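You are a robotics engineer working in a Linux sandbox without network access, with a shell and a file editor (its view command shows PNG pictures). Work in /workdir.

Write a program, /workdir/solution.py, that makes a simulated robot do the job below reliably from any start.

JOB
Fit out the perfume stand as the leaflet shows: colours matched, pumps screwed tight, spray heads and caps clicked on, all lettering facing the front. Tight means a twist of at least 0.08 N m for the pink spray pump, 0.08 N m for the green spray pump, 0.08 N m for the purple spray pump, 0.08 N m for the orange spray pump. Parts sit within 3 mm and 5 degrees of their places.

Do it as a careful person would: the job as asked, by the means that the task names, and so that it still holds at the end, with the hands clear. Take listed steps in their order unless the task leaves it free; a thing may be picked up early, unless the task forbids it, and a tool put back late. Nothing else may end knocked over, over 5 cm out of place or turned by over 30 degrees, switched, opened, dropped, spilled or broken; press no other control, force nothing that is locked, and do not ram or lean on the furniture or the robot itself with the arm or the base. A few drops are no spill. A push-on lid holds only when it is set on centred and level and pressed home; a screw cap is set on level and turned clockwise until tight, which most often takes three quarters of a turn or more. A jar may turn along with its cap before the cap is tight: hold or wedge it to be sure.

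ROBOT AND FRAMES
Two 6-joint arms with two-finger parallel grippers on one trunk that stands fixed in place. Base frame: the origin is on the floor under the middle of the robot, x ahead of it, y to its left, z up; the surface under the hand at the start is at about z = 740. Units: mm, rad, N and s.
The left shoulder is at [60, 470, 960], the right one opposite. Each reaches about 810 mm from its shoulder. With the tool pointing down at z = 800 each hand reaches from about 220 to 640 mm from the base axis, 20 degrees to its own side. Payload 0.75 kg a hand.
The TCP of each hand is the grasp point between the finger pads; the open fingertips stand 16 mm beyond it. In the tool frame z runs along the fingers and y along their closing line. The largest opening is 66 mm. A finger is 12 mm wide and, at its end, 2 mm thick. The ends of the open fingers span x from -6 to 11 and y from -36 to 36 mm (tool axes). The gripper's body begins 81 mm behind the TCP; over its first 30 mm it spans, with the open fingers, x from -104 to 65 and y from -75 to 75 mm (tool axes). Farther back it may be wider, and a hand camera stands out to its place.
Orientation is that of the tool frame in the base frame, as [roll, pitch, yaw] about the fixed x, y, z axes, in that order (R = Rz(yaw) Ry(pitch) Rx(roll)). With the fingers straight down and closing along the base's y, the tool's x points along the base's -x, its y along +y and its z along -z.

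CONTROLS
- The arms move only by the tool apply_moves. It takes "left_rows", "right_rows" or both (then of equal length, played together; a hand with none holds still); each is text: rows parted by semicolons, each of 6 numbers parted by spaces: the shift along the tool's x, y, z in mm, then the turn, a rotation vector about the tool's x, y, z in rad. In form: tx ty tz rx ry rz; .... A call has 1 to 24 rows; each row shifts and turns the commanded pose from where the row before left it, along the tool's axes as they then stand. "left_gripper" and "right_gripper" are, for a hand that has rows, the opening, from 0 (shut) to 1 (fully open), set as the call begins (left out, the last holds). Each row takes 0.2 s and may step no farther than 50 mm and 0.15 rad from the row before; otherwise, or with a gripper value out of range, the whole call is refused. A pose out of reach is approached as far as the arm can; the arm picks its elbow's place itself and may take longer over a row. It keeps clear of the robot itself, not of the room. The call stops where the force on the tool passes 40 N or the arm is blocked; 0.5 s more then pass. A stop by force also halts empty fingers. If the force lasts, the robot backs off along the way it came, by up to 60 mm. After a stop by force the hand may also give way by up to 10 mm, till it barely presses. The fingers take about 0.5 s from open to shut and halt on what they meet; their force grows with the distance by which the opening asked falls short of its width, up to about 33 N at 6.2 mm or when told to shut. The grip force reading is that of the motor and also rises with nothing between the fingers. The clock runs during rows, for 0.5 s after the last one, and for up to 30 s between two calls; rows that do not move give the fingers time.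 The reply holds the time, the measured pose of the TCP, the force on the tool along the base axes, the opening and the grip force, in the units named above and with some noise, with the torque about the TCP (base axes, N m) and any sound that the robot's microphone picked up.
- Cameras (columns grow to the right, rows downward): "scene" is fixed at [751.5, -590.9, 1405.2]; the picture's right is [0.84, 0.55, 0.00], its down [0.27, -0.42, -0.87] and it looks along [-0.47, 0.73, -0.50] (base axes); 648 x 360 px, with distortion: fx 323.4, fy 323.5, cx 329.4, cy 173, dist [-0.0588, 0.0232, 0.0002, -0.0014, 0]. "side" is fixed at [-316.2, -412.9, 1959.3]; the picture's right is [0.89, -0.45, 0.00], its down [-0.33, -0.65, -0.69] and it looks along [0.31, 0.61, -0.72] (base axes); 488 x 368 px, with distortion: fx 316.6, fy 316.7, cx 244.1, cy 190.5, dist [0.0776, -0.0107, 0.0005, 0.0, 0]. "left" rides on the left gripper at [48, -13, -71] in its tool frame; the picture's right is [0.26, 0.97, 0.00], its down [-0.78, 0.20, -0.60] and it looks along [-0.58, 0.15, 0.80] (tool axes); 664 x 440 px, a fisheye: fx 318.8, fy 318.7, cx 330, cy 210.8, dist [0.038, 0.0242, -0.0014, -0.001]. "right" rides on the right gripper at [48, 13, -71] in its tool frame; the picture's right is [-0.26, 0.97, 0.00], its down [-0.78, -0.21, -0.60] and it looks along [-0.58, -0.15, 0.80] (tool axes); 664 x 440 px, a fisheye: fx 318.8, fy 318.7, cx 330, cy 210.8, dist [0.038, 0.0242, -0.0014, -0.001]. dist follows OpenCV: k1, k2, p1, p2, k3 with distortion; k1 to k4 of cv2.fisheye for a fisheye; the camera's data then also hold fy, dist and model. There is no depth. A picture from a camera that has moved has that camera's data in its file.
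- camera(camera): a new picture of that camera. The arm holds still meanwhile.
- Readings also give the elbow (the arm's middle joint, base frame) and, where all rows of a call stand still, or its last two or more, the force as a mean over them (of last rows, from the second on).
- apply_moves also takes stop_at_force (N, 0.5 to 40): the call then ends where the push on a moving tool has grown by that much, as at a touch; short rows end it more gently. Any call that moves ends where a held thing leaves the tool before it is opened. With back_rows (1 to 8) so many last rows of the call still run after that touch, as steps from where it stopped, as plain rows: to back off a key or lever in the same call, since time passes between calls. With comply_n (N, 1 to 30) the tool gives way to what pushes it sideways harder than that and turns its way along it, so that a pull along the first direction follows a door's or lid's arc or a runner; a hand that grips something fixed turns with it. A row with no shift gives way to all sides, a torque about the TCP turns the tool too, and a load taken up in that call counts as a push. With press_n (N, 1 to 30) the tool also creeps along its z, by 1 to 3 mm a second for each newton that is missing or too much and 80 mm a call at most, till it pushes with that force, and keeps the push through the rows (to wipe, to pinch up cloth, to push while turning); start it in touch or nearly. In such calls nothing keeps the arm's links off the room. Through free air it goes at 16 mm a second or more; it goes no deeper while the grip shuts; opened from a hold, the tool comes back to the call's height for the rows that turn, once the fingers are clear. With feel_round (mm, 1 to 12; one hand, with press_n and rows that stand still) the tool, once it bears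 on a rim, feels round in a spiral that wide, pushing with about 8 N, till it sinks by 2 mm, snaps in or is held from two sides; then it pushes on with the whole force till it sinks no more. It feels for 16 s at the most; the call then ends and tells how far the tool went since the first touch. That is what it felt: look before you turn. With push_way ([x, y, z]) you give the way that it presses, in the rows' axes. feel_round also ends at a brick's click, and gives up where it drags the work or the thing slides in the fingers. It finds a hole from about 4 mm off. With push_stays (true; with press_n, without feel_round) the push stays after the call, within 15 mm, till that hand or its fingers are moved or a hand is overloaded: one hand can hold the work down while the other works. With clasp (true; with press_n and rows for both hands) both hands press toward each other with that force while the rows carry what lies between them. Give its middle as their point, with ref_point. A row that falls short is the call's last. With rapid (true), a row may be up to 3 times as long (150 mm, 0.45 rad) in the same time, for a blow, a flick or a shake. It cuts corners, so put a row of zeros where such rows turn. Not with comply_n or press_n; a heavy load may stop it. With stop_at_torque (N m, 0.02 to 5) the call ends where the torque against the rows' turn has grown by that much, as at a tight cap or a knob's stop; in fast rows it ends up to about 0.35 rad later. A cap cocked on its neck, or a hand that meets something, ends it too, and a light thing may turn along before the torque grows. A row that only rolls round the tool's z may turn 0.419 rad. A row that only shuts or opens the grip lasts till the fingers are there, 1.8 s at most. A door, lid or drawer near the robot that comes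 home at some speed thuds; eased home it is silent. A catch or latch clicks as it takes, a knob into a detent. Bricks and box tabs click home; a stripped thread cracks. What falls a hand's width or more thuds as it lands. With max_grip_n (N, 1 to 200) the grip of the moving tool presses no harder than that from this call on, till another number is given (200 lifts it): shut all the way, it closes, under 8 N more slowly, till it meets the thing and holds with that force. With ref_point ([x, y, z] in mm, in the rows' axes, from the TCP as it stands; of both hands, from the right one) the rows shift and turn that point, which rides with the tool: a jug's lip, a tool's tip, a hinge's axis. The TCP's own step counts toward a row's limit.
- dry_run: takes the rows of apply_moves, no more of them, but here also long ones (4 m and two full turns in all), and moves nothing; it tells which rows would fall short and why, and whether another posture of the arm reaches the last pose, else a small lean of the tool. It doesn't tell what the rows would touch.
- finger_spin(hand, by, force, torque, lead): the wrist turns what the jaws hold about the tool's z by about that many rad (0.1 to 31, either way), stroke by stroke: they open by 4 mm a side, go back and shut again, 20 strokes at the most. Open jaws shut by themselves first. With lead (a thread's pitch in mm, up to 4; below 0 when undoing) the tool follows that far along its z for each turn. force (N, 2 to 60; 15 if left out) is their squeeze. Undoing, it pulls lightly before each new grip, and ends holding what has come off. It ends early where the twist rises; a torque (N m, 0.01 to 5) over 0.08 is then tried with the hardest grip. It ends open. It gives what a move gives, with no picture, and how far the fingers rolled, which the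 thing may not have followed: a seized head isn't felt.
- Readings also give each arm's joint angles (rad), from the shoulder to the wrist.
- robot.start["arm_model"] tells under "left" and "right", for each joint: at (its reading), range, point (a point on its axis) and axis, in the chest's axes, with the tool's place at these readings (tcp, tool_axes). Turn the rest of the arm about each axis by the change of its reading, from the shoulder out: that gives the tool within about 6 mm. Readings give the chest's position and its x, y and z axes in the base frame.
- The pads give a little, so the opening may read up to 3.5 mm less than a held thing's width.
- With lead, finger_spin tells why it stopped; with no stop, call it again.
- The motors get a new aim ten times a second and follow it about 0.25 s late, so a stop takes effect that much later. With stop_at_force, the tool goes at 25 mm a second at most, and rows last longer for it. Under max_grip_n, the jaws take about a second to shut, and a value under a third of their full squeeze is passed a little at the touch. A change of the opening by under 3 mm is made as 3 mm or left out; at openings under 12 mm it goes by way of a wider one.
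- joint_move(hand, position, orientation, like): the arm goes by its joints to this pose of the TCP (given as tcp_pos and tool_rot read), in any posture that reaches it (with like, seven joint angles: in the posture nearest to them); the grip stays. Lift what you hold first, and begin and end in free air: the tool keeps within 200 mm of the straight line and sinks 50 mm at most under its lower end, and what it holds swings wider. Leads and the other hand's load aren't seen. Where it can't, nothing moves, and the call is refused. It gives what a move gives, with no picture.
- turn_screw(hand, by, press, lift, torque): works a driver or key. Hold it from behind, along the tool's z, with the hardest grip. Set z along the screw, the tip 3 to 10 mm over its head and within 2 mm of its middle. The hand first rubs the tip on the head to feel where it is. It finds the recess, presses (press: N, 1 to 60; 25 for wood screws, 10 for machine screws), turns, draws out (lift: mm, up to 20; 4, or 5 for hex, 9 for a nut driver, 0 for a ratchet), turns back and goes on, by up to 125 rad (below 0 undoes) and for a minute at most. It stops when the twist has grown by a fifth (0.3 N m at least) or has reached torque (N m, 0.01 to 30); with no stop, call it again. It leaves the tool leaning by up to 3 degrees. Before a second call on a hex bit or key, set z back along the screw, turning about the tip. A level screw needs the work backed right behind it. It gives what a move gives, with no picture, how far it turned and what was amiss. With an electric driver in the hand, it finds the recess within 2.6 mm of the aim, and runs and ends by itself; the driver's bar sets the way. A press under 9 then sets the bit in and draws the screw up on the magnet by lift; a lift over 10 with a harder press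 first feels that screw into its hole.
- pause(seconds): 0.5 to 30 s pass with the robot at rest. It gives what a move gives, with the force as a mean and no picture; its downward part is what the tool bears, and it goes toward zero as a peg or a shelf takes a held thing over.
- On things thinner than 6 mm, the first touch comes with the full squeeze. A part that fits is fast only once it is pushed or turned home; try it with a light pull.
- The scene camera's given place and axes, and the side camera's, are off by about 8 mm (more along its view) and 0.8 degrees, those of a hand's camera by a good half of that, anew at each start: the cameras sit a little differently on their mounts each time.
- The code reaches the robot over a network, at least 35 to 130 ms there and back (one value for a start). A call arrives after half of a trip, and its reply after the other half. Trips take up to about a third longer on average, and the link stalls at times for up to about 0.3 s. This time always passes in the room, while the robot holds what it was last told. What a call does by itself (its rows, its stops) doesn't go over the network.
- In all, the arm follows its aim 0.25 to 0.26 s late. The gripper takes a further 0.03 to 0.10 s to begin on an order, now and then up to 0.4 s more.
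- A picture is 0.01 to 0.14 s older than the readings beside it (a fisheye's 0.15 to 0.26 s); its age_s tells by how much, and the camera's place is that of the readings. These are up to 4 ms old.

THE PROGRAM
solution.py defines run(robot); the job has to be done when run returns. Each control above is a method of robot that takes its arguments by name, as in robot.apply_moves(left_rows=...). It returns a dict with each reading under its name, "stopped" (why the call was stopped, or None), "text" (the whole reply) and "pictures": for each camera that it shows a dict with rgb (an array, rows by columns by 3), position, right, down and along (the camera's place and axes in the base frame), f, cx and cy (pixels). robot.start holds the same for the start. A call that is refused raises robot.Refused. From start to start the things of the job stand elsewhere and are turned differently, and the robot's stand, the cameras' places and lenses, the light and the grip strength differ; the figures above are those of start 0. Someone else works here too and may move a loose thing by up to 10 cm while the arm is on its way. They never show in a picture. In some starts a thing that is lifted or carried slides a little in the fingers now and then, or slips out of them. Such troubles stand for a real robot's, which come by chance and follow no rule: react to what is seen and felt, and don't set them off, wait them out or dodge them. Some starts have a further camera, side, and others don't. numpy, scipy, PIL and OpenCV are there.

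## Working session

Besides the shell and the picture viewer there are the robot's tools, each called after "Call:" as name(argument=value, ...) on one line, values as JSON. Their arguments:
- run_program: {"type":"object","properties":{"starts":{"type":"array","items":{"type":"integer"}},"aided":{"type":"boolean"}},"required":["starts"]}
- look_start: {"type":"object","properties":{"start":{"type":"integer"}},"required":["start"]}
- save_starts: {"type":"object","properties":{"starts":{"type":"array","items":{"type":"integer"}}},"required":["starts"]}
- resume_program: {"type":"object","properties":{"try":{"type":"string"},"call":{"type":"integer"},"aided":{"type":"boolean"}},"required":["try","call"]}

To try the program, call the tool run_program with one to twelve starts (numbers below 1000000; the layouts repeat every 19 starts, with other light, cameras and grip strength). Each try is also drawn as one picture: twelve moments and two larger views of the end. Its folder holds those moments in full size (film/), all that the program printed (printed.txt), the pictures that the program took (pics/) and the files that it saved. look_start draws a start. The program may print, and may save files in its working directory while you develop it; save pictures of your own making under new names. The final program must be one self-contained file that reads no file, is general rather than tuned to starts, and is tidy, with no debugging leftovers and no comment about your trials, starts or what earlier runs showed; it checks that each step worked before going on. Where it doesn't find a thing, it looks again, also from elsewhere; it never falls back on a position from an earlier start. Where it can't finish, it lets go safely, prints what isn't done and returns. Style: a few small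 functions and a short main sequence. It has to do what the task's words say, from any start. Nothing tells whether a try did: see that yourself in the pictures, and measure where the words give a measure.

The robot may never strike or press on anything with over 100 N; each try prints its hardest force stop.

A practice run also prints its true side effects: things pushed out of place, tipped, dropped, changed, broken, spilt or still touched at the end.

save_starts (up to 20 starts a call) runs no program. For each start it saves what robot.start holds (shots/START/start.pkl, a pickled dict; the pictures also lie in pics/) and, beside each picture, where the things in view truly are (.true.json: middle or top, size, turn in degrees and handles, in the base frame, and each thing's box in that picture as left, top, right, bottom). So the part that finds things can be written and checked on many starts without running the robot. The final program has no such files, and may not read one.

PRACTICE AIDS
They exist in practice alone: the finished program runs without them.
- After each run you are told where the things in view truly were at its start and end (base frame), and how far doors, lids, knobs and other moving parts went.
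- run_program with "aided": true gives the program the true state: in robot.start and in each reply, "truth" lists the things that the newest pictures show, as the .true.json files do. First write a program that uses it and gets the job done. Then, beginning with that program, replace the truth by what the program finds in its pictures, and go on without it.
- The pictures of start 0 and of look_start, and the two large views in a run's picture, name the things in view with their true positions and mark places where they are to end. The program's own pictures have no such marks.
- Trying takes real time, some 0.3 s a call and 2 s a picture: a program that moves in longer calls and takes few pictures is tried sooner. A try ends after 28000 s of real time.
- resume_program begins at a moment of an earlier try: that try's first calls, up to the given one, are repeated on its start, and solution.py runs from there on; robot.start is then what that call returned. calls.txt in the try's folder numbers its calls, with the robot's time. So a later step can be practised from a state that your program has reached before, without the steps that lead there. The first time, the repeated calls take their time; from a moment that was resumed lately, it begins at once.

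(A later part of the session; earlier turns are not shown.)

```bash
cd /workdir; cat > lay.py <<'E'
import json,glob,pickle
for s in range(19):
    th={}
    for f in glob.glob(f'shots/{s}/pics/*.true.json'):
        for t in json.load(open(f))['things']: th[t['name']]=t
    d=pickle.load(open(f'shots/{s}/start.pkl','rb'))
    print('---',s,list(d['pictures']),d['left_tcp_pos'],d['right_tcp_pos'],d['chest position'],{k:v['rgb'].shape[:2] for k,v in d['pictures'].items()})
    for n in sorted(th,key=lambda n:n.split()[-1]):
        t=th[n]; print('  ',n,t['centre'],t['size'],t['yaw'],t['tilt'],t['foot_top_z'],{k:v for k,v in t.items() if k not in('name','centre','size','yaw','tilt','foot_top_z','box')} or '')
E
python3 lay.py | head -230
```

```text
--- 0 ['scene', 'right', 'left', 'side'] [360.6, 211.2, 985.9] [340.9, -94.7, 1009.2] [-0.1, -0.3, 960.1] {'scene': (360, 648), 'right': (440, 664), 'left': (440, 664), 'side': (368, 488)}
   pink perfume bottle [543.0, 400.0, 775.0] [32.0, 32.0, 70.0] -121.0 0 [740.0, 810.0] 
   green perfume bottle [356.0, 369.0, 783.0] [32.0, 32.0, 70.0] -77.0 0 [748.0, 818.0] 
   purple perfume bottle [480.0, 330.0, 783.0] [32.0, 32.0, 70.0] 9.0 0 [748.0, 818.0] 
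   orange perfume bottle [368.0, 310.0, 783.0] [32.0, 32.0, 70.0] -134.0 0 [748.0, 818.0] 
   pink perfume cap [415.0, -183.0, 767.0] [27.0, 26.0, 39.0] -90.0 0 [748.0, 787.0] 
   green perfume cap [415.0, -138.0, 767.0] [27.0, 26.0, 39.0] -90.0 0 [748.0, 787.0] 
   purple perfume cap [415.0, -228.0, 767.0] [27.0, 26.0, 39.0] -90.0 0 [748.0, 787.0] 
   pink spray head [350.0, -228.0, 755.0] [13.0, 12.0, 14.0] -90.0 0 [748.0, 762.0] 
   green spray head [350.0, -93.0, 755.0] [13.0, 12.0, 14.0] -90.0 0 [748.0, 762.0] 
   purple spray head [350.0, -182.0, 755.0] [13.0, 12.0, 14.0] -90.0 0 [748.0, 762.0] 
   name plate [315.0, 358.0, 760.0] [120.0, 3.0, 22.0] -91.0 0 [749.0, 771.0] 
   pink spray pump [490.0, -138.0, 791.0] [25.0, 25.0, 75.0] -90.0 0 [754.0, 829.0] 
   green spray pump [490.0, -228.0, 791.0] [25.0, 25.0, 75.0] -90.0 0 [754.0, 829.0] 
   purple spray pump [490.0, -93.0, 791.0] [25.0, 25.0, 75.0] -90.0 0 [754.0, 829.0] 
   orange spray pump [490.0, -183.0, 791.0] [25.0, 25.0, 75.0] -90.0 0 [754.0, 829.0] 
   tester stand [395.0, 93.0, 755.0] [240.0, 85.0, 30.0] 110.0 0 [740.0, 770.0] 
--- 1 ['scene', 'right', 'left', 'side'] [399.8, 254.1, 995.7] [349.8, -56.0, 1016.6] [-0.1, -0.1, 960.0] {'scene': (360, 648), 'right': (440, 664), 'left': (440, 664), 'side': (368, 488)}
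   pink perfume bottle [561.0, 455.0, 775.0] [32.0, 32.0, 70.0] 112.0 0 [740.0, 810.0] 
   green perfume bottle [415.0, 447.0, 783.0] [32.0, 32.0, 70.0] -123.0 0 [748.0, 818.0] 
   purple perfume bottle [453.0, 357.0, 783.0] [32.0, 32.0, 70.0] -132.0 0 [748.0, 818.0] 
   orange perfume bottle [346.0, 313.0, 783.0] [32.0, 32.0, 70.0] -26.0 0 [748.0, 818.0] 
   pink perfume cap [365.0, -133.0, 767.0] [27.0, 26.0, 39.0] -90.0 0 [748.0, 787.0] 
   green perfume cap [365.0, -88.0, 767.0] [27.0, 26.0, 39.0] -90.0 0 [748.0, 787.0] 
   purple perfume cap [365.0, -178.0, 767.0] [27.0, 26.0, 39.0] -90.0 0 [748.0, 787.0] 
   pink spray head [300.0, -178.0, 755.0] [13.0, 12.0, 14.0] -90.0 0 [748.0, 762.0] 
   green spray head [300.0, -43.0, 755.0] [13.0, 12.0, 14.0] -90.0 0 [748.0, 762.0] 
   purple spray head [300.0, -132.0, 755.0] [13.0, 12.0, 14.0] -90.0 0 [748.0, 762.0] 
   name plate [277.0, 388.0, 760.0] [120.0, 3.0, 22.0] -95.0 0 [749.0, 771.0] 
   pink spray pump [440.0, -88.0, 791.0] [25.0, 25.0, 75.0] -90.0 0 [754.0, 829.0] 
   green spray pump [440.0, -178.0, 791.0] [25.0, 25.0, 75.0] -90.0 0 [754.0, 829.0] 
   purple spray pump [440.0, -43.0, 791.0] [25.0, 25.0, 75.0] -90.0 0 [754.0, 829.0] 
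   orange spray pump [440.0, -133.0, 791.0] [25.0, 25.0, 75.0] -90.0 0 [754.0, 829.0] 
   tester stand [416.0, 142.0, 755.0] [240.0, 85.0, 30.0] -108.0 0 [740.0, 770.0] 
--- 2 ['scene', 'right', 'left', 'side'] [276.8, 86.9, 1070.7] [313.3, -164.0, 1056.7] [0.0, -0.1, 960.3] {'scene': (360, 648), 'right': (440, 664), 'left': (440, 664), 'side': (368, 488)}
   pink perfume bottle [642.0, 319.0, 775.0] [32.0, 32.0, 70.0] -38.0 0 [740.0, 810.0] 
   green perfume bottle [379.0, 408.0, 756.0] [32.0, 32.0, 70.0] 121.0 90 [740.0, 772.0] 
   purple perfume bottle [544.0, 229.0, 783.0] [32.0, 32.0, 70.0] -68.0 0 [748.0, 818.0] 
   orange perfume bottle [447.0, 219.0, 783.0] [32.0, 32.0, 70.0] -4.0 0 [748.0, 818.0] 
   pink perfume cap [465.0, -232.0, 767.0] [27.0, 26.0, 39.0] -90.0 0 [748.0, 787.0] 
   green perfume cap [465.0, -187.0, 767.0] [27.0, 26.0, 39.0] -90.0 0 [748.0, 787.0] 
   purple perfume cap [481.0, -294.0, 761.0] [27.0, 26.0, 39.0] 149.0 90 [748.0, 774.0] 
   pink spray head [400.0, -277.0, 755.0] [13.0, 12.0, 14.0] -90.0 0 [748.0, 762.0] 
   green spray head [400.0, -142.0, 755.0] [13.0, 12.0, 14.0] -90.0 0 [748.0, 762.0] 
   purple spray head [400.0, -232.0, 755.0] [13.0, 12.0, 14.0] -90.0 0 [748.0, 762.0] 
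   name plate [361.0, 269.0, 760.0] [120.0, 3.0, 22.0] -89.0 0 [749.0, 771.0] 
   pink spray pump [540.0, -187.0, 791.0] [25.0, 25.0, 75.0] -90.0 0 [754.0, 829.0] 
   green spray pump [540.0, -277.0, 791.0] [25.0, 25.0, 75.0] -90.0 0 [754.0, 829.0] 
   purple spray pump [540.0, -142.0, 791.0] [25.0, 25.0, 75.0] -90.0 0 [754.0, 829.0] 
   orange spray pump [540.0, -232.0, 791.0] [25.0, 25.0, 75.0] -90.0 0 [754.0, 829.0] 
   tester stand [498.0, 53.0, 755.0] [240.0, 85.0, 30.0] 85.0 0 [740.0, 770.0] 
--- 3 ['scene', 'right', 'left', 'side'] [352.6, 30.4, 982.8] [325.7, -308.7, 1008.3] [-0.1, -0.0, 960.0] {'scene': (360, 648), 'right': (440, 664), 'left': (440, 664), 'side': (368, 488)}
   pink perfume bottle [481.0, 287.0, 775.0] [32.0, 32.0, 70.0] 153.0 0 [740.0, 810.0] 
   green perfume bottle [269.0, 273.0, 783.0] [32.0, 32.0, 70.0] 46.0 0 [748.0, 818.0] 
   purple perfume bottle [394.0, 189.0, 783.0] [32.0, 32.0, 70.0] -95.0 0 [748.0, 818.0] 
   orange perfume bottle [248.0, 102.0, 756.0] [32.0, 32.0, 70.0] -22.0 90 [740.0, 772.0] 
   pink perfume cap [315.0, -283.0, 767.0] [27.0, 26.0, 39.0] -90.0 0 [748.0, 787.0] 
   green perfume cap [315.0, -238.0, 767.0] [27.0, 26.0, 39.0] -90.0 0 [748.0, 787.0] 
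   purple perfume cap [315.0, -328.0, 767.0] [27.0, 26.0, 39.0] -90.0 0 [748.0, 787.0] 
   pink spray head [249.0, -346.0, 755.0] [13.0, 12.0, 14.0] -115.0 0 [748.0, 762.0] 
   green spray head [250.0, -193.0, 755.0] [13.0, 12.0, 14.0] -90.0 0 [748.0, 762.0] 
   purple spray head [250.0, -283.0, 755.0] [13.0, 12.0, 14.0] -90.0 0 [748.0, 762.0] 
   name plate [235.0, 231.0, 760.0] [120.0, 3.0, 22.0] -86.0 0 [749.0, 771.0] 
   pink spray pump [390.0, -238.0, 791.0] [25.0, 25.0, 75.0] -90.0 0 [754.0, 829.0] 
   green spray pump [390.0, -328.0, 791.0] [25.0, 25.0, 75.0] -90.0 0 [754.0, 829.0] 
   purple spray pump [390.0, -193.0, 791.0] [25.0, 25.0, 75.0] -90.0 0 [754.0, 829.0] 
   orange spray pump [390.0, -283.0, 791.0] [25.0, 25.0, 75.0] -90.0 0 [754.0, 829.0] 
   tester stand [323.0, -9.0, 755.0] [240.0, 85.0, 30.0] -113.0 0 [740.0, 770.0] 
--- 4 ['scene', 'right', 'left', 'side'] [352.9, 22.9, 959.4] [385.0, -401.0, 1079.6] [0.1, -0.1, 960.0] {'scene': (360, 648), 'right': (440, 664), 'left': (440, 664), 'side': (368, 488)}
   pink perfume bottle [411.0, 70.0, 775.0] [32.0, 32.0, 70.0] -166.0 0 [740.0, 810.0] 
   green perfume bottle [344.0, 259.0, 783.0] [32.0, 32.0, 70.0] 49.0 0 [748.0, 818.0] 
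   purple perfume bottle [397.0, 147.0, 783.0] [32.0, 32.0, 70.0] -95.0 0 [748.0, 818.0] 
   orange perfume bottle [298.0, 179.0, 783.0] [32.0, 32.0, 70.0] -176.0 0 [748.0, 818.0] 
   pink perfume cap [298.0, -331.0, 767.0] [27.0, 26.0, 39.0] -93.0 0 [748.0, 787.0] 
   green perfume cap [300.0, -286.0, 767.0] [27.0, 26.0, 39.0] -93.0 0 [748.0, 787.0] 
   purple perfume cap [296.0, -376.0, 767.0] [27.0, 26.0, 39.0] -93.0 0 [748.0, 787.0] 
   pink spray head [231.0, -373.0, 755.0] [13.0, 12.0, 14.0] -93.0 0 [748.0, 762.0] 
   green spray head [237.0, -238.0, 755.0] [13.0, 12.0, 14.0] -93.0 0 [748.0, 762.0] 
   purple spray head [233.0, -328.0, 755.0] [13.0, 12.0, 14.0] -93.0 0 [748.0, 762.0] 
   name plate [216.0, 220.0, 760.0] [120.0, 3.0, 22.0] -98.0 0 [749.0, 771.0] 
   pink spray pump [375.0, -290.0, 791.0] [25.0, 25.0, 75.0] -93.0 0 [754.0, 829.0] 
   green spray pump [371.0, -380.0, 791.0] [25.0, 25.0, 75.0] -93.0 0 [754.0, 829.0] 
   purple spray pump [377.0, -245.0, 791.0] [25.0, 25.0, 75.0] -93.0 0 [754.0, 829.0] 
   orange spray pump [373.0, -335.0, 791.0] [25.0, 25.0, 75.0] -93.0 0 [754.0, 829.0] 
   tester stand [320.0, -74.0, 755.0] [240.0, 85.0, 30.0] -90.0 0 [740.0, 770.0] 
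--- 5 ['scene', 'right', 'left', 'side'] [281.1, 72.2, 1050.6] [321.3, -148.9, 1040.9] [-0.0, -0.0, 960.1] {'scene': (360, 648), 'right': (440, 664), 'left': (440, 664), 'side': (368, 488)}
   pink perfume bottle [490.0, 370.0, 756.0] [32.0, 32.0, 70.0] 100.0 90 [740.0, 772.0] 
   green perfume bottle [280.0, 343.0, 783.0] [32.0, 32.0, 70.0] -80.0 0 [748.0, 818.0] 
   purple perfume bottle [425.0, 235.0, 783.0] [32.0, 32.0, 70.0] 143.0 0 [748.0, 818.0] 
   orange perfume bottle [278.0, 187.0, 756.0] [32.0, 32.0, 70.0] -24.0 90 [740.0, 772.0] 
   pink perfume cap [310.0, -222.0, 767.0] [27.0, 26.0, 39.0] -88.0 0 [748.0, 787.0] 
   green perfume cap [309.0, -177.0, 767.0] [27.0, 26.0, 39.0] -88.0 0 [748.0, 787.0] 
   purple perfume cap [312.0, -267.0, 767.0] [27.0, 26.0, 39.0] -88.0 0 [748.0, 787.0] 
   pink spray head [236.0, -276.0, 755.0] [13.0, 12.0, 14.0] -38.0 0 [748.0, 762.0] 
   green spray head [243.0, -134.0, 755.0] [13.0, 12.0, 14.0] -88.0 0 [748.0, 762.0] 
   purple spray head [245.0, -224.0, 755.0] [13.0, 12.0, 14.0] -88.0 0 [748.0, 762.0] 
   name plate [236.0, 309.0, 760.0] [120.0, 3.0, 22.0] -91.0 0 [749.0, 771.0] 
   pink spray pump [384.0, -175.0, 791.0] [25.0, 25.0, 75.0] -88.0 0 [754.0, 829.0] 
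   green spray pump [387.0, -265.0, 791.0] [25.0, 25.0, 75.0] -88.0 0 [754.0, 829.0] 
   purple spray pump [383.0, -130.0, 791.0] [25.0, 25.0, 75.0] -88.0 0 [754.0, 829.0] 
   orange spray pump [385.0, -220.0, 791.0] [25.0, 25.0, 75.0] -88.0 0 [754.0, 829.0] 
   tester stand [367.0, 44.0, 755.0] [240.0, 85.0, 30.0] -95.0 0 [740.0, 770.0] 
--- 6 ['scene', 'right', 'left', 'side'] [351.6, 38.6, 959.7] [309.5, -332.8, 1004.4] [-0.0, 0.0, 960.2] {'scene': (360, 648), 'right': (440, 664), 'left': (440, 664), 'side': (368, 488)}
   pink perfume bottle [504.0, 207.0, 775.0] [32.0, 32.0, 70.0] 107.0 0 [740.0, 810.0] 
   green perfume bottle [297.0, 248.0, 783.0] [32.0, 32.0, 70.0] 85.0 0 [748.0, 818.0] 
   purple perfume bottle [484.0, 93.0, 756.0] [32.0, 32.0, 70.0] 29.0 90 [740.0, 772.0] 
   orange perfume bottle [335.0, 158.0, 783.0] [32.0, 32.0, 70.0] -88.0 0 [748.0, 818.0] 
   pink perfume cap [351.0, -327.0, 767.0] [27.0, 26.0, 39.0] -93.0 0 [748.0, 787.0] 
   green perfume cap [354.0, -282.0, 767.0] [27.0, 26.0, 39.0] -93.0 0 [748.0, 787.0] 
   purple perfume cap [331.0, -386.0, 761.0] [27.0, 26.0, 39.0] -176.0 90 [748.0, 774.0] 
   pink spray head [284.0, -368.0, 755.0] [13.0, 12.0, 14.0] -93.0 0 [748.0, 762.0] 
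   green spray head [291.0, -234.0, 755.0] [13.0, 12.0, 14.0] -93.0 0 [748.0, 762.0] 
   purple spray head [286.0, -324.0, 755.0] [13.0, 12.0, 14.0] -93.0 0 [748.0, 762.0] 
   name plate [260.0, 181.0, 760.0] [120.0, 3.0, 22.0] -81.0 0 [749.0, 771.0] 
   pink spray pump [429.0, -287.0, 791.0] [25.0, 25.0, 75.0] -93.0 0 [754.0, 829.0] 
   green spray pump [423.0, -376.0, 791.0] [25.0, 25.0, 75.0] -93.0 0 [754.0, 829.0] 
   purple spray pump [431.0, -242.0, 791.0] [25.0, 25.0, 75.0] -93.0 0 [754.0, 829.0] 
   orange spray pump [426.0, -332.0, 791.0] [25.0, 25.0, 75.0] -93.0 0 [754.0, 829.0] 
   tester stand [353.0, -57.0, 755.0] [240.0, 85.0, 30.0] -86.0 0 [740.0, 770.0] 
--- 7 ['scene', 'right', 'left', 'side'] [344.2, 84.0, 1034.1] [265.4, -116.6, 1081.7] [-0.0, 0.1, 960.2] {'scene': (360, 648), 'right': (440, 664), 'left': (440, 664), 'side': (368, 488)}
   pink perfume bottle [519.0, 353.0, 783.0] [32.0, 32.0, 70.0] 125.0 0 [748.0, 818.0] 
   green perfume bottle [465.0, 271.0, 783.0] [32.0, 32.0, 70.0] -88.0 0 [748.0, 818.0] 
   purple perfume bottle [582.0, 318.0, 756.0] [32.0, 32.0, 70.0] -136.0 90 [740.0, 772.0] 
   orange perfume bottle [394.0, 267.0, 783.0] [32.0, 32.0, 70.0] -74.0 0 [748.0, 818.0] 
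   pink perfume cap [413.0, -227.0, 767.0] [27.0, 26.0, 39.0] -90.0 0 [748.0, 787.0] 
   green perfume cap [413.0, -182.0, 767.0] [27.0, 26.0, 39.0] -90.0 0 [748.0, 787.0] 
   purple perfume cap [413.0, -272.0, 767.0] [27.0, 26.0, 39.0] -90.0 0 [748.0, 787.0] 
   pink spray head [348.0, -271.0, 755.0] [13.0, 12.0, 14.0] -90.0 0 [748.0, 762.0] 
   green spray head [349.0, -136.0, 755.0] [13.0, 12.0, 14.0] -90.0 0 [748.0, 762.0] 
   purple spray head [348.0, -226.0, 755.0] [13.0, 12.0, 14.0] -90.0 0 [748.0, 762.0] 
   name plate [335.0, 290.0, 760.0] [120.0, 3.0, 22.0] -90.0 0 [749.0, 771.0] 
   pink spray pump [488.0, -182.0, 791.0] [25.0, 25.0, 75.0] -90.0 0 [754.0, 829.0] 
   green spray pump [488.0, -272.0, 791.0] [25.0, 25.0, 75.0] -90.0 0 [754.0, 829.0] 
   purple spray pump [489.0, -137.0, 791.0] [25.0, 25.0, 75.0] -90.0 0 [754.0, 829.0] 
   orange spray pump [488.0, -227.0, 791.0] [25.0, 25.0, 75.0] -90.0 0 [754.0, 829.0] 
   tester stand [413.0, 46.0, 755.0] [240.0, 85.0, 30.0] -83.0 0 [740.0, 770.0] 
--- 8 ['scene', 'right', 'left', 'side'] [382.6, 168.9, 989.7] [261.9, -124.1, 1078.1] [-0.1, 0.0, 960.2] {'scene': (360, 648), 'right': (440, 664), 'left': (440, 664), 'side': (368, 488)}
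   pink perfume bottle [608.0, 402.0, 775.0] [32.0, 32.0, 70.0] -72.0 0 [740.0, 810.0] 
   green perfume bottle [404.0, 400.0, 783.0] [32.0, 32.0, 70.0] -104.0 0 [748.0, 818.0] 
   purple perfume bottle [509.0, 216.0, 756.0] [32.0, 32.0, 70.0] 94.0 90 [740.0, 772.0] 
   orange perfume bottle [404.0, 266.0, 783.0] [32.0, 32.0, 70.0] 111.0 0 [748.0, 818.0] 
   pink perfume cap [415.0, -183.0, 767.0] [27.0, 26.0, 39.0] -90.0 0 [748.0, 787.0] 
   green perfume cap [415.0, -138.0, 767.0] [27.0, 26.0, 39.0] -90.0 0 [748.0, 787.0] 
   purple perfume cap [415.0, -228.0, 767.0] [27.0, 26.0, 39.0] -90.0 0 [748.0, 787.0] 
   pink spray head [366.0, -238.0, 755.0] [13.0, 12.0, 14.0] 59.0 0 [748.0, 762.0] 
   green spray head [350.0, -93.0, 755.0] [13.0, 12.0, 14.0] -90.0 0 [748.0, 762.0] 
   purple spray head [350.0, -183.0, 755.0] [13.0, 12.0, 14.0] -90.0 0 [748.0, 762.0] 
   name plate [331.0, 339.0, 760.0] [120.0, 3.0, 22.0] -89.0 0 [749.0, 771.0] 
   pink spray pump [490.0, -138.0, 791.0] [25.0, 25.0, 75.0] -90.0 0 [754.0, 829.0] 
   green spray pump [490.0, -228.0, 791.0] [25.0, 25.0, 75.0] -90.0 0 [754.0, 829.0] 
   purple spray pump [490.0, -93.0, 791.0] [25.0, 25.0, 75.0] -90.0 0 [754.0, 829.0] 
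   orange spray pump [490.0, -183.0, 791.0] [25.0, 25.0, 75.0] -90.0 0 [754.0, 829.0] 
   tester stand [427.0, 81.0, 755.0] [240.0, 85.0, 30.0] -74.0 0 [740.0, 770.0] 
--- 9 ['scene', 'right', 'left', 'side'] [268.1, 111.7, 1069.3] [316.6, -158.9, 1062.6] [0.0, 0.1, 960.0] {'scene': (360, 648), 'right': (440, 664), 'left': (440, 664), 'side': (368, 488)}
   pink perfume bottle [639.0, 304.0, 775.0] [32.0, 32.0, 70.0] 159.0 0 [740.0, 810.0] 
   green perfume bottle [422.0, 346.0, 783.0] [32.0, 32.0, 70.0] 11.0 0 [748.0, 818.0] 
   purple perfume bottle [602.0, 219.0, 756.0] [32.0, 32.0, 70.0] 49.0 90 [740.0, 772.0] 
   orange perfume bottle [429.0, 279.0, 783.0] [32.0, 32.0, 70.0] -107.0 0 [748.0, 818.0] 
   pink perfume cap [444.0, -214.0, 767.0] [27.0, 26.0, 39.0] -92.0 0 [748.0, 787.0] 
   green perfume cap [446.0, -169.0, 767.0] [27.0, 26.0, 39.0] -92.0 0 [748.0, 787.0] 
   purple perfume cap [443.0, -259.0, 767.0] [27.0, 26.0, 39.0] -92.0 0 [748.0, 787.0] 
   pink spray head [394.0, -261.0, 755.0] [13.0, 12.0, 14.0] -160.0 0 [748.0, 762.0] 
   green spray head [382.0, -122.0, 755.0] [13.0, 12.0, 14.0] -92.0 0 [748.0, 762.0] 
   purple spray head [379.0, -212.0, 755.0] [13.0, 12.0, 14.0] -92.0 0 [748.0, 762.0] 
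   name plate [366.0, 326.0, 760.0] [120.0, 3.0, 22.0] -100.0 0 [749.0, 771.0] 
   pink spray pump [483.0, -172.0, 761.0] [25.0, 25.0, 75.0] -142.0 99 [739.0, 783.0] 
   green spray pump [518.0, -261.0, 791.0] [25.0, 25.0, 75.0] -92.0 0 [754.0, 829.0] 
   purple spray pump [522.0, -126.0, 791.0] [25.0, 25.0, 75.0] -92.0 0 [754.0, 829.0] 
   orange spray pump [519.0, -216.0, 791.0] [25.0, 25.0, 75.0] -92.0 0 [754.0, 829.0] 
   tester stand [475.0, 56.0, 755.0] [240.0, 85.0, 30.0] -98.0 0 [740.0, 770.0] 
--- 10 ['scene', 'right', 'left', 'side'] [380.5, 173.5, 984.6] [355.2, -220.7, 1068.4] [0.0, 0.0, 960.0] {'scene': (360, 648), 'right': (440, 664), 'left': (440, 664), 'side': (368, 488)}
   pink perfume bottle [401.0, 330.0, 783.0] [32.0, 32.0, 70.0] 121.0 0 [748.0, 818.0] 
   green perfume bottle [291.0, 401.0, 756.0] [32.0, 32.0, 70.0] 167.0 90 [740.0, 772.0] 
   purple perfume bottle [445.0, 247.0, 756.0] [32.0, 32.0, 70.0] -89.0 90 [740.0, 772.0] 
   orange perfume bottle [242.0, 300.0, 783.0] [32.0, 32.0, 70.0] 79.0 0 [748.0, 818.0] 
   pink perfume cap [315.0, -232.0, 767.0] [27.0, 26.0, 39.0] -90.0 0 [748.0, 787.0] 
   green perfume cap [315.0, -187.0, 767.0] [27.0, 26.0, 39.0] -90.0 0 [748.0, 787.0] 
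   purple perfume cap [315.0, -277.0, 767.0] [27.0, 26.0, 39.0] -90.0 0 [748.0, 787.0] 
   pink spray head [250.0, -277.0, 755.0] [13.0, 12.0, 14.0] -90.0 0 [748.0, 762.0] 
   green spray head [250.0, -142.0, 755.0] [13.0, 12.0, 14.0] -90.0 0 [748.0, 762.0] 
   purple spray head [250.0, -232.0, 755.0] [13.0, 12.0, 14.0] -90.0 0 [748.0, 762.0] 
   name plate [209.0, 286.0, 760.0] [120.0, 3.0, 22.0] -92.0 0 [749.0, 771.0] 
   pink spray pump [390.0, -187.0, 791.0] [25.0, 25.0, 75.0] -90.0 0 [754.0, 829.0] 
   green spray pump [390.0, -277.0, 791.0] [25.0, 25.0, 75.0] -90.0 0 [754.0, 829.0] 
   purple spray pump [356.0, -111.0, 753.0] [25.0, 25.0, 75.0] 156.0 99 [732.0, 775.0] 
   orange spray pump [390.0, -232.0, 791.0] [25.0, 25.0, 75.0] -90.0 0 [754.0, 829.0] 
   tester stand [316.0, 55.0, 755.0] [240.0, 85.0, 30.0] -140.0 0 [740.0, 770.0] 
--- 11 ['scene', 'right', 'left', 'side'] [385.1, 162.3, 962.2] [277.3, -83.8, 1076.5] [0.1, -0.1, 960.0] {'scene': (360, 648), 'right': (440, 664), 'left': (440, 664), 'side': (368, 488)}
   pink perfume bottle [643.0, 391.0, 775.0] [32.0, 32.0, 70.0] 45.0 0 [740.0, 810.0] 
   green perfume bottle [376.0, 419.0, 783.0] [32.0, 32.0, 70.0] -176.0 0 [748.0, 818.0] 
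   purple perfume bottle [491.0, 254.0, 756.0] [32.0, 32.0, 70.0] -153.0 90 [740.0, 772.0] 
   orange perfume bottle [383.0, 301.0, 783.0] [32.0, 32.0, 70.0] -142.0 0 [748.0, 818.0] 
   pink perfume cap [398.0, -185.0, 767.0] [27.0, 26.0, 39.0] -91.0 0 [748.0, 787.0] 
   green perfume cap [399.0, -140.0, 767.0] [27.0, 26.0, 39.0] -91.0 0 [748.0, 787.0] 
   purple perfume cap [398.0, -230.0, 767.0] [27.0, 26.0, 39.0] -91.0 0 [748.0, 787.0] 
   pink spray head [333.0, -229.0, 755.0] [13.0, 12.0, 14.0] -91.0 0 [748.0, 762.0] 
   green spray head [335.0, -94.0, 755.0] [13.0, 12.0, 14.0] -91.0 0 [748.0, 762.0] 
   purple spray head [333.0, -184.0, 755.0] [13.0, 12.0, 14.0] -91.0 0 [748.0, 762.0] 
   name plate [313.0, 327.0, 760.0] [120.0, 3.0, 22.0] -74.0 0 [749.0, 771.0] 
   pink spray pump [474.0, -141.0, 791.0] [25.0, 25.0, 75.0] -91.0 0 [754.0, 829.0] 
   green spray pump [473.0, -231.0, 791.0] [25.0, 25.0, 75.0] -91.0 0 [754.0, 829.0] 
   purple spray pump [447.0, -92.0, 763.0] [25.0, 25.0, 75.0] -113.0 102 [743.0, 783.0] 
   orange spray pump [473.0, -186.0, 791.0] [25.0, 25.0, 75.0] -91.0 0 [754.0, 829.0] 
   tester stand [452.0, 92.0, 755.0] [240.0, 85.0, 30.0] 102.0 0 [740.0, 770.0] 
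--- 12 ['scene', 'right', 'left', 'side'] [290.1, 14.8, 1035.6] [411.4, -404.4, 1060.6] [-0.3, 0.0, 960.1] {'scene': (360, 648), 'right': (440, 664), 'left': (440, 664), 'side': (368, 488)}
   pink perfume bottle [659.0, 238.0, 775.0] [32.0, 32.0, 70.0] 107.0 0 [740.0, 810.0] 
   green perfume bottle [415.0, 231.0, 783.0] [32.0, 32.0, 70.0] -149.0 0 [748.0, 818.0] 
   purple perfume bottle [476.0, 246.0, 783.0] [32.0, 32.0, 70.0] -127.0 0 [748.0, 818.0] 
   orange perfume bottle [355.0, 204.0, 783.0] [32.0, 32.0, 70.0] -59.0 0 [748.0, 818.0] 
   pink perfume cap [415.0, -332.0, 767.0] [27.0, 26.0, 39.0] -90.0 0 [748.0, 787.0] 
   green perfume cap [415.0, -287.0, 767.0] [27.0, 26.0, 39.0] -90.0 0 [748.0, 787.0] 
   purple perfume cap [415.0, -377.0, 767.0] [27.0, 26.0, 39.0] -90.0 0 [748.0, 787.0] 
   pink spray head [350.0, -377.0, 755.0] [13.0, 12.0, 14.0] -90.0 0 [748.0, 762.0] 
   green spray head [336.0, -228.0, 755.0] [13.0, 12.0, 14.0] -66.0 0 [748.0, 762.0] 
   purple spray head [338.0, -346.0, 755.0] [13.0, 12.0, 14.0] -33.0 0 [748.0, 762.0] 
   name plate [303.0, 200.0, 760.0] [120.0, 3.0, 22.0] -94.0 0 [749.0, 771.0] 
   pink spray pump [490.0, -287.0, 791.0] [25.0, 25.0, 75.0] -90.0 0 [754.0, 829.0] 
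   green spray pump [490.0, -377.0, 791.0] [25.0, 25.0, 75.0] -90.0 0 [754.0, 829.0] 
   purple spray pump [490.0, -243.0, 791.0] [25.0, 25.0, 75.0] -90.0 0 [754.0, 829.0] 
   orange spray pump [490.0, -332.0, 791.0] [25.0, 25.0, 75.0] -90.0 0 [754.0, 829.0] 
   tester stand [408.0, -43.0, 755.0] [240.0, 85.0, 30.0] -103.0 0 [740.0, 770.0] 
--- 13 ['scene', 'right', 'left', 'side'] [266.7, 115.4, 1066.0] [277.9, -83.4, 1051.1] [0.1, -0.1, 960.0] {'scene': (360, 648), 'right': (440, 664), 'left': (440, 664), 'side': (368, 488)}
   pink perfume bottle [536.0, 232.0, 775.0] [32.0, 32.0, 70.0] 151.0 0 [740.0, 810.0] 
   green perfume bottle [390.0, 398.0, 783.0] [32.0, 32.0, 70.0] -67.0 0 [748.0, 818.0] 
   purple perfume bottle [533.0, 342.0, 783.0] [32.0, 32.0, 70.0] 92.0 0 [748.0, 818.0] 
   orange perfume bottle [274.0, 400.0, 756.0] [32.0, 32.0, 70.0] 80.0 90 [740.0, 772.0] 
   pink perfume cap [415.0, -182.0, 767.0] [27.0, 26.0, 39.0] -90.0 0 [748.0, 787.0] 
   green perfume cap [415.0, -137.0, 767.0] [27.0, 26.0, 39.0] -90.0 0 [748.0, 787.0] 
   purple perfume cap [415.0, -227.0, 767.0] [27.0, 26.0, 39.0] -90.0 0 [748.0, 787.0] 
   pink spray head [350.0, -227.0, 755.0] [13.0, 12.0, 14.0] -90.0 0 [748.0, 762.0] 
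```

```bash
cd /workdir; mkdir -p v; python3 -c "
import cv2,numpy as np
for k in range(2):
  ims=[cv2.resize(cv2.imread(f'shots/{s}/pics/000_scene.png'),(648,360)) for s in range(k*9+1,k*9+10)]
  cv2.imwrite(f'v/sc{k}.png',np.vstack([np.hstack(ims[i*3:i*3+3]) for i in range(3)]))
"
```

```text
(no output)
```

View /workdir/v/sc0.png

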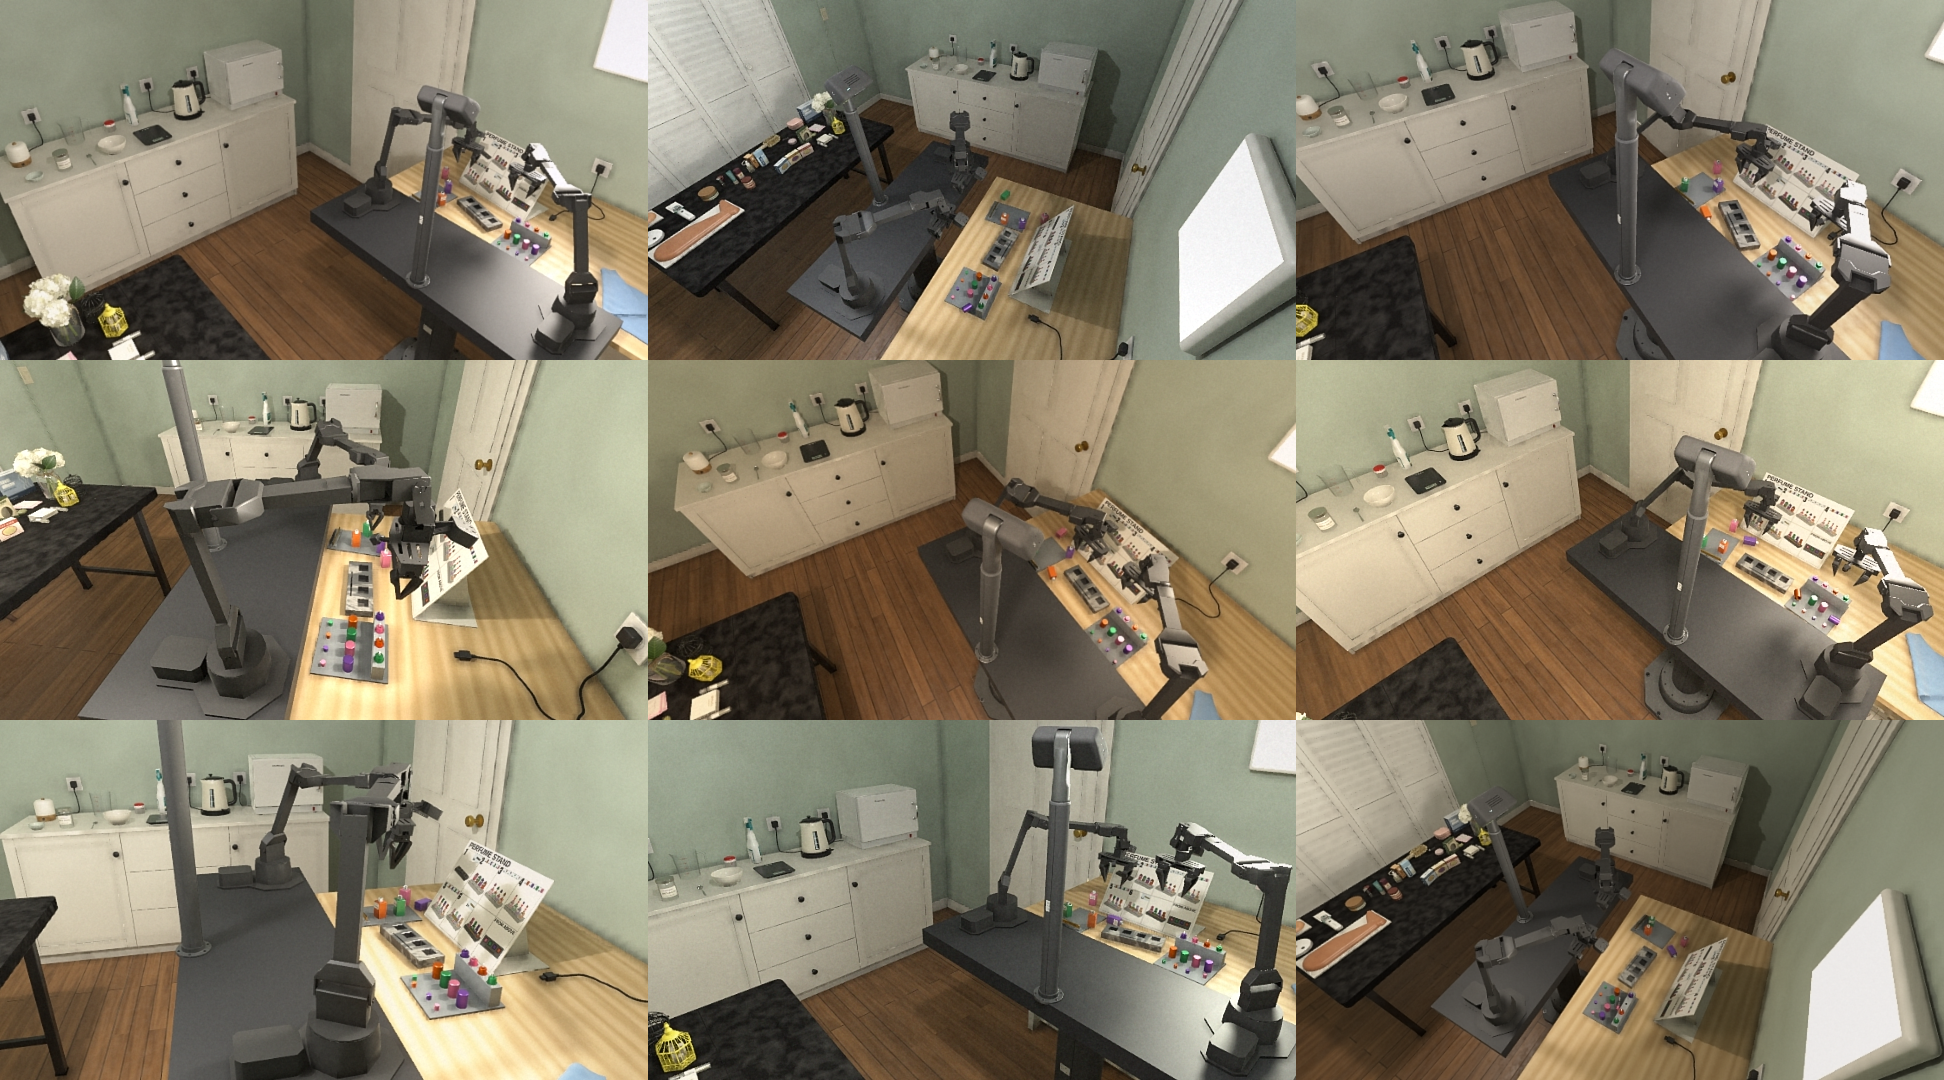

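```bash
cd /workdir; python3 lay.py | tail -n +222
```

```text
--- 13 ['scene', 'right', 'left', 'side'] [266.7, 115.4, 1066.0] [277.9, -83.4, 1051.1] [0.1, -0.1, 960.0] {'scene': (360, 648), 'right': (440, 664), 'left': (440, 664), 'side': (368, 488)}
   pink perfume bottle [536.0, 232.0, 775.0] [32.0, 32.0, 70.0] 151.0 0 [740.0, 810.0] 
   green perfume bottle [390.0, 398.0, 783.0] [32.0, 32.0, 70.0] -67.0 0 [748.0, 818.0] 
   purple perfume bottle [533.0, 342.0, 783.0] [32.0, 32.0, 70.0] 92.0 0 [748.0, 818.0] 
   orange perfume bottle [274.0, 400.0, 756.0] [32.0, 32.0, 70.0] 80.0 90 [740.0, 772.0] 
   pink perfume cap [415.0, -182.0, 767.0] [27.0, 26.0, 39.0] -90.0 0 [748.0, 787.0] 
   green perfume cap [415.0, -137.0, 767.0] [27.0, 26.0, 39.0] -90.0 0 [748.0, 787.0] 
   purple perfume cap [415.0, -227.0, 767.0] [27.0, 26.0, 39.0] -90.0 0 [748.0, 787.0] 
   pink spray head [350.0, -227.0, 755.0] [13.0, 12.0, 14.0] -90.0 0 [748.0, 762.0] 
   green spray head [350.0, -92.0, 755.0] [13.0, 12.0, 14.0] -90.0 0 [748.0, 762.0] 
   purple spray head [350.0, -182.0, 755.0] [13.0, 12.0, 14.0] -90.0 0 [748.0, 762.0] 
   name plate [349.0, 350.0, 760.0] [120.0, 3.0, 22.0] -87.0 0 [749.0, 771.0] 
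   pink spray pump [490.0, -137.0, 791.0] [25.0, 25.0, 75.0] -90.0 0 [754.0, 829.0] 
   green spray pump [490.0, -227.0, 791.0] [25.0, 25.0, 75.0] -90.0 0 [754.0, 829.0] 
   purple spray pump [490.0, -92.0, 791.0] [25.0, 25.0, 75.0] -90.0 0 [754.0, 829.0] 
   orange spray pump [490.0, -182.0, 791.0] [25.0, 25.0, 75.0] -90.0 0 [754.0, 829.0] 
   tester stand [413.0, 92.0, 755.0] [240.0, 85.0, 30.0] -92.0 0 [740.0, 770.0] 
--- 14 ['scene', 'right', 'left', 'side'] [348.9, 54.0, 959.0] [340.5, -242.4, 1071.1] [-0.0, -0.2, 960.0] {'scene': (360, 648), 'right': (440, 664), 'left': (440, 664), 'side': (368, 488)}
   pink perfume bottle [578.0, 122.0, 775.0] [32.0, 32.0, 70.0] 130.0 0 [740.0, 810.0] 
   green perfume bottle [451.0, 381.0, 756.0] [32.0, 32.0, 70.0] 22.0 90 [740.0, 772.0] 
   purple perfume bottle [668.0, 286.0, 775.0] [32.0, 32.0, 70.0] 108.0 0 [740.0, 810.0] 
   orange perfume bottle [423.0, 223.0, 783.0] [32.0, 32.0, 70.0] -164.0 0 [748.0, 818.0] 
   pink perfume cap [465.0, -282.0, 767.0] [27.0, 26.0, 39.0] -90.0 0 [748.0, 787.0] 
   green perfume cap [465.0, -237.0, 767.0] [27.0, 26.0, 39.0] -90.0 0 [748.0, 787.0] 
   purple perfume cap [465.0, -327.0, 767.0] [27.0, 26.0, 39.0] -90.0 0 [748.0, 787.0] 
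   pink spray head [400.0, -327.0, 755.0] [13.0, 12.0, 14.0] -90.0 0 [748.0, 762.0] 
   green spray head [400.0, -192.0, 755.0] [13.0, 12.0, 14.0] -90.0 0 [748.0, 762.0] 
   purple spray head [400.0, -282.0, 755.0] [13.0, 12.0, 14.0] -90.0 0 [748.0, 762.0] 
   name plate [385.0, 240.0, 760.0] [120.0, 3.0, 22.0] -90.0 0 [749.0, 771.0] 
   pink spray pump [540.0, -237.0, 791.0] [25.0, 25.0, 75.0] -90.0 0 [754.0, 829.0] 
   green spray pump [540.0, -327.0, 791.0] [25.0, 25.0, 75.0] -90.0 0 [754.0, 829.0] 
   purple spray pump [540.0, -192.0, 791.0] [25.0, 25.0, 75.0] -90.0 0 [754.0, 829.0] 
   orange spray pump [540.0, -282.0, 791.0] [25.0, 25.0, 75.0] -90.0 0 [754.0, 829.0] 
   tester stand [456.0, -10.0, 755.0] [240.0, 85.0, 30.0] -79.0 0 [740.0, 770.0] 
--- 15 ['scene', 'right', 'left', 'side'] [364.1, 204.4, 1042.8] [331.3, -125.4, 1057.2] [0.0, -0.1, 960.1] {'scene': (360, 648), 'right': (440, 664), 'left': (440, 664), 'side': (368, 488)}
   pink perfume bottle [572.0, 391.0, 783.0] [32.0, 32.0, 70.0] 131.0 0 [748.0, 818.0] 
   green perfume bottle [436.0, 464.0, 783.0] [32.0, 32.0, 70.0] -70.0 0 [748.0, 818.0] 
   purple perfume bottle [637.0, 383.0, 756.0] [32.0, 32.0, 70.0] -100.0 90 [740.0, 772.0] 
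   orange perfume bottle [465.0, 342.0, 783.0] [32.0, 32.0, 70.0] 143.0 0 [748.0, 818.0] 
   pink perfume cap [465.0, -132.0, 767.0] [27.0, 26.0, 39.0] -90.0 0 [748.0, 787.0] 
   green perfume cap [465.0, -87.0, 767.0] [27.0, 26.0, 39.0] -90.0 0 [748.0, 787.0] 
   purple perfume cap [465.0, -177.0, 767.0] [27.0, 26.0, 39.0] -90.0 0 [748.0, 787.0] 
   pink spray head [381.0, -197.0, 755.0] [13.0, 12.0, 14.0] -116.0 0 [748.0, 762.0] 
   green spray head [400.0, -42.0, 755.0] [13.0, 12.0, 14.0] -90.0 0 [748.0, 762.0] 
   purple spray head [400.0, -132.0, 755.0] [13.0, 12.0, 14.0] -90.0 0 [748.0, 762.0] 
   name plate [395.0, 396.0, 760.0] [120.0, 3.0, 22.0] -83.0 0 [749.0, 771.0] 
   pink spray pump [540.0, -87.0, 791.0] [25.0, 25.0, 75.0] -90.0 0 [754.0, 829.0] 
   green spray pump [540.0, -177.0, 791.0] [25.0, 25.0, 75.0] -90.0 0 [754.0, 829.0] 
   purple spray pump [540.0, -42.0, 791.0] [25.0, 25.0, 75.0] -90.0 0 [754.0, 829.0] 
   orange spray pump [540.0, -132.0, 791.0] [25.0, 25.0, 75.0] -90.0 0 [754.0, 829.0] 
   tester stand [512.0, 140.0, 755.0] [240.0, 85.0, 30.0] -105.0 0 [740.0, 770.0] 
--- 16 ['scene', 'right', 'left', 'side'] [353.7, 15.7, 959.4] [435.9, -415.8, 1051.3] [-0.0, -0.0, 960.0] {'scene': (360, 648), 'right': (440, 664), 'left': (440, 664), 'side': (368, 488)}
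   pink perfume bottle [464.0, 306.0, 775.0] [32.0, 32.0, 70.0] 167.0 0 [740.0, 810.0] 
   green perfume bottle [303.0, 296.0, 783.0] [32.0, 32.0, 70.0] -20.0 0 [748.0, 818.0] 
   purple perfume bottle [374.0, 259.0, 783.0] [32.0, 32.0, 70.0] 74.0 0 [748.0, 818.0] 
   orange perfume bottle [305.0, 205.0, 783.0] [32.0, 32.0, 70.0] -97.0 0 [748.0, 818.0] 
   pink perfume cap [315.0, -283.0, 767.0] [27.0, 26.0, 39.0] -90.0 0 [748.0, 787.0] 
   green perfume cap [315.0, -238.0, 767.0] [27.0, 26.0, 39.0] -90.0 0 [748.0, 787.0] 
   purple perfume cap [316.0, -344.0, 761.0] [27.0, 26.0, 39.0] 166.0 90 [748.0, 774.0] 
   pink spray head [250.0, -328.0, 755.0] [13.0, 12.0, 14.0] -90.0 0 [748.0, 762.0] 
   green spray head [250.0, -193.0, 755.0] [13.0, 12.0, 14.0] -90.0 0 [748.0, 762.0] 
   purple spray head [250.0, -283.0, 755.0] [13.0, 12.0, 14.0] -90.0 0 [748.0, 762.0] 
   name plate [235.0, 240.0, 760.0] [120.0, 3.0, 22.0] -90.0 0 [749.0, 771.0] 
   pink spray pump [390.0, -237.0, 791.0] [25.0, 25.0, 75.0] -90.0 0 [754.0, 829.0] 
   green spray pump [390.0, -328.0, 791.0] [25.0, 25.0, 75.0] -90.0 0 [754.0, 829.0] 
   purple spray pump [390.0, -193.0, 791.0] [25.0, 25.0, 75.0] -90.0 0 [754.0, 829.0] 
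   orange spray pump [390.0, -283.0, 791.0] [25.0, 25.0, 75.0] -90.0 0 [754.0, 829.0] 
   tester stand [308.0, -8.0, 755.0] [240.0, 85.0, 30.0] -116.0 0 [740.0, 770.0] 
--- 17 ['scene', 'right', 'left', 'side'] [397.6, 223.3, 1023.5] [331.0, -126.3, 1034.5] [-0.0, 0.1, 959.9] {'scene': (360, 648), 'right': (440, 664), 'left': (440, 664), 'side': (368, 488)}
   pink perfume bottle [493.0, 362.0, 775.0] [32.0, 32.0, 70.0] -12.0 0 [740.0, 810.0] 
   green perfume bottle [298.0, 381.0, 783.0] [32.0, 32.0, 70.0] -101.0 0 [748.0, 818.0] 
   purple perfume bottle [462.0, 231.0, 756.0] [32.0, 32.0, 70.0] -135.0 90 [740.0, 772.0] 
   orange perfume bottle [302.0, 311.0, 783.0] [32.0, 32.0, 70.0] -94.0 0 [748.0, 818.0] 
   pink perfume cap [315.0, -183.0, 767.0] [27.0, 26.0, 39.0] -90.0 0 [748.0, 787.0] 
   green perfume cap [315.0, -138.0, 767.0] [27.0, 26.0, 39.0] -90.0 0 [748.0, 787.0] 
   purple perfume cap [302.0, -246.0, 761.0] [27.0, 26.0, 39.0] -165.0 90 [748.0, 774.0] 
   pink spray head [250.0, -228.0, 755.0] [13.0, 12.0, 14.0] -90.0 0 [748.0, 762.0] 
   green spray head [250.0, -93.0, 755.0] [13.0, 12.0, 14.0] -90.0 0 [748.0, 762.0] 
   purple spray head [250.0, -183.0, 755.0] [13.0, 12.0, 14.0] -90.0 0 [748.0, 762.0] 
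   name plate [230.0, 342.0, 760.0] [120.0, 3.0, 22.0] -87.0 0 [749.0, 771.0] 
   pink spray pump [390.0, -138.0, 791.0] [25.0, 25.0, 75.0] -90.0 0 [754.0, 829.0] 
   green spray pump [390.0, -228.0, 791.0] [25.0, 25.0, 75.0] -90.0 0 [754.0, 829.0] 
   purple spray pump [390.0, -93.0, 791.0] [25.0, 25.0, 75.0] -90.0 0 [754.0, 829.0] 
   orange spray pump [390.0, -183.0, 791.0] [25.0, 25.0, 75.0] -90.0 0 [754.0, 829.0] 
   tester stand [318.0, 84.0, 755.0] [240.0, 85.0, 30.0] -101.0 0 [740.0, 770.0] 
--- 18 ['scene', 'right', 'left', 'side'] [291.2, 1.5, 1050.5] [363.2, -386.3, 1029.6] [-0.1, -0.1, 960.1] {'scene': (360, 648), 'right': (440, 664), 'left': (440, 664), 'side': (368, 488)}
   pink perfume bottle [472.0, 82.0, 775.0] [32.0, 32.0, 70.0] 165.0 0 [740.0, 810.0] 
   green perfume bottle [327.0, 84.0, 756.0] [32.0, 32.0, 70.0] 82.0 90 [740.0, 772.0] 
   purple perfume bottle [510.0, 283.0, 756.0] [32.0, 32.0, 70.0] -69.0 90 [740.0, 772.0] 
   orange perfume bottle [336.0, 240.0, 783.0] [32.0, 32.0, 70.0] 128.0 0 [748.0, 818.0] 
   pink perfume cap [358.0, -325.0, 767.0] [27.0, 26.0, 39.0] -89.0 0 [748.0, 787.0] 
   green perfume cap [357.0, -280.0, 767.0] [27.0, 26.0, 39.0] -89.0 0 [748.0, 787.0] 
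   purple perfume cap [359.0, -370.0, 767.0] [27.0, 26.0, 39.0] -89.0 0 [748.0, 787.0] 
   pink spray head [294.0, -371.0, 755.0] [13.0, 12.0, 14.0] -89.0 0 [748.0, 762.0] 
   green spray head [283.0, -228.0, 755.0] [13.0, 12.0, 14.0] -137.0 0 [748.0, 762.0] 
   purple spray head [293.0, -326.0, 755.0] [13.0, 12.0, 14.0] -89.0 0 [748.0, 762.0] 
   name plate [263.0, 215.0, 760.0] [120.0, 3.0, 22.0] -95.0 0 [749.0, 771.0] 
   pink spray pump [432.0, -278.0, 791.0] [25.0, 25.0, 75.0] -89.0 0 [754.0, 829.0] 
   green spray pump [434.0, -368.0, 791.0] [25.0, 25.0, 75.0] -89.0 0 [754.0, 829.0] 
   purple spray pump [432.0, -233.0, 791.0] [25.0, 25.0, 75.0] -89.0 0 [754.0, 829.0] 
   orange spray pump [433.0, -323.0, 791.0] [25.0, 25.0, 75.0] -89.0 0 [754.0, 829.0] 
   tester stand [344.0, -81.0, 755.0] [240.0, 85.0, 30.0] 159.0 0 [740.0, 770.0] 
```

```bash
cd /workdir; python3 -c "
import cv2,numpy as np
for k in range(4):
  ss=[s for s in range(k*5,min(19,k*5+5))]
  ims=[np.hstack([cv2.rotate(cv2.imread(f'shots/{s}/pics/000_{c}.png'),cv2.ROTATE_180) for c in ('left','right')]) for s in ss]
  cv2.imwrite(f'v/h{k}.png',np.vstack(ims))
"
```

```text
(no output)
```

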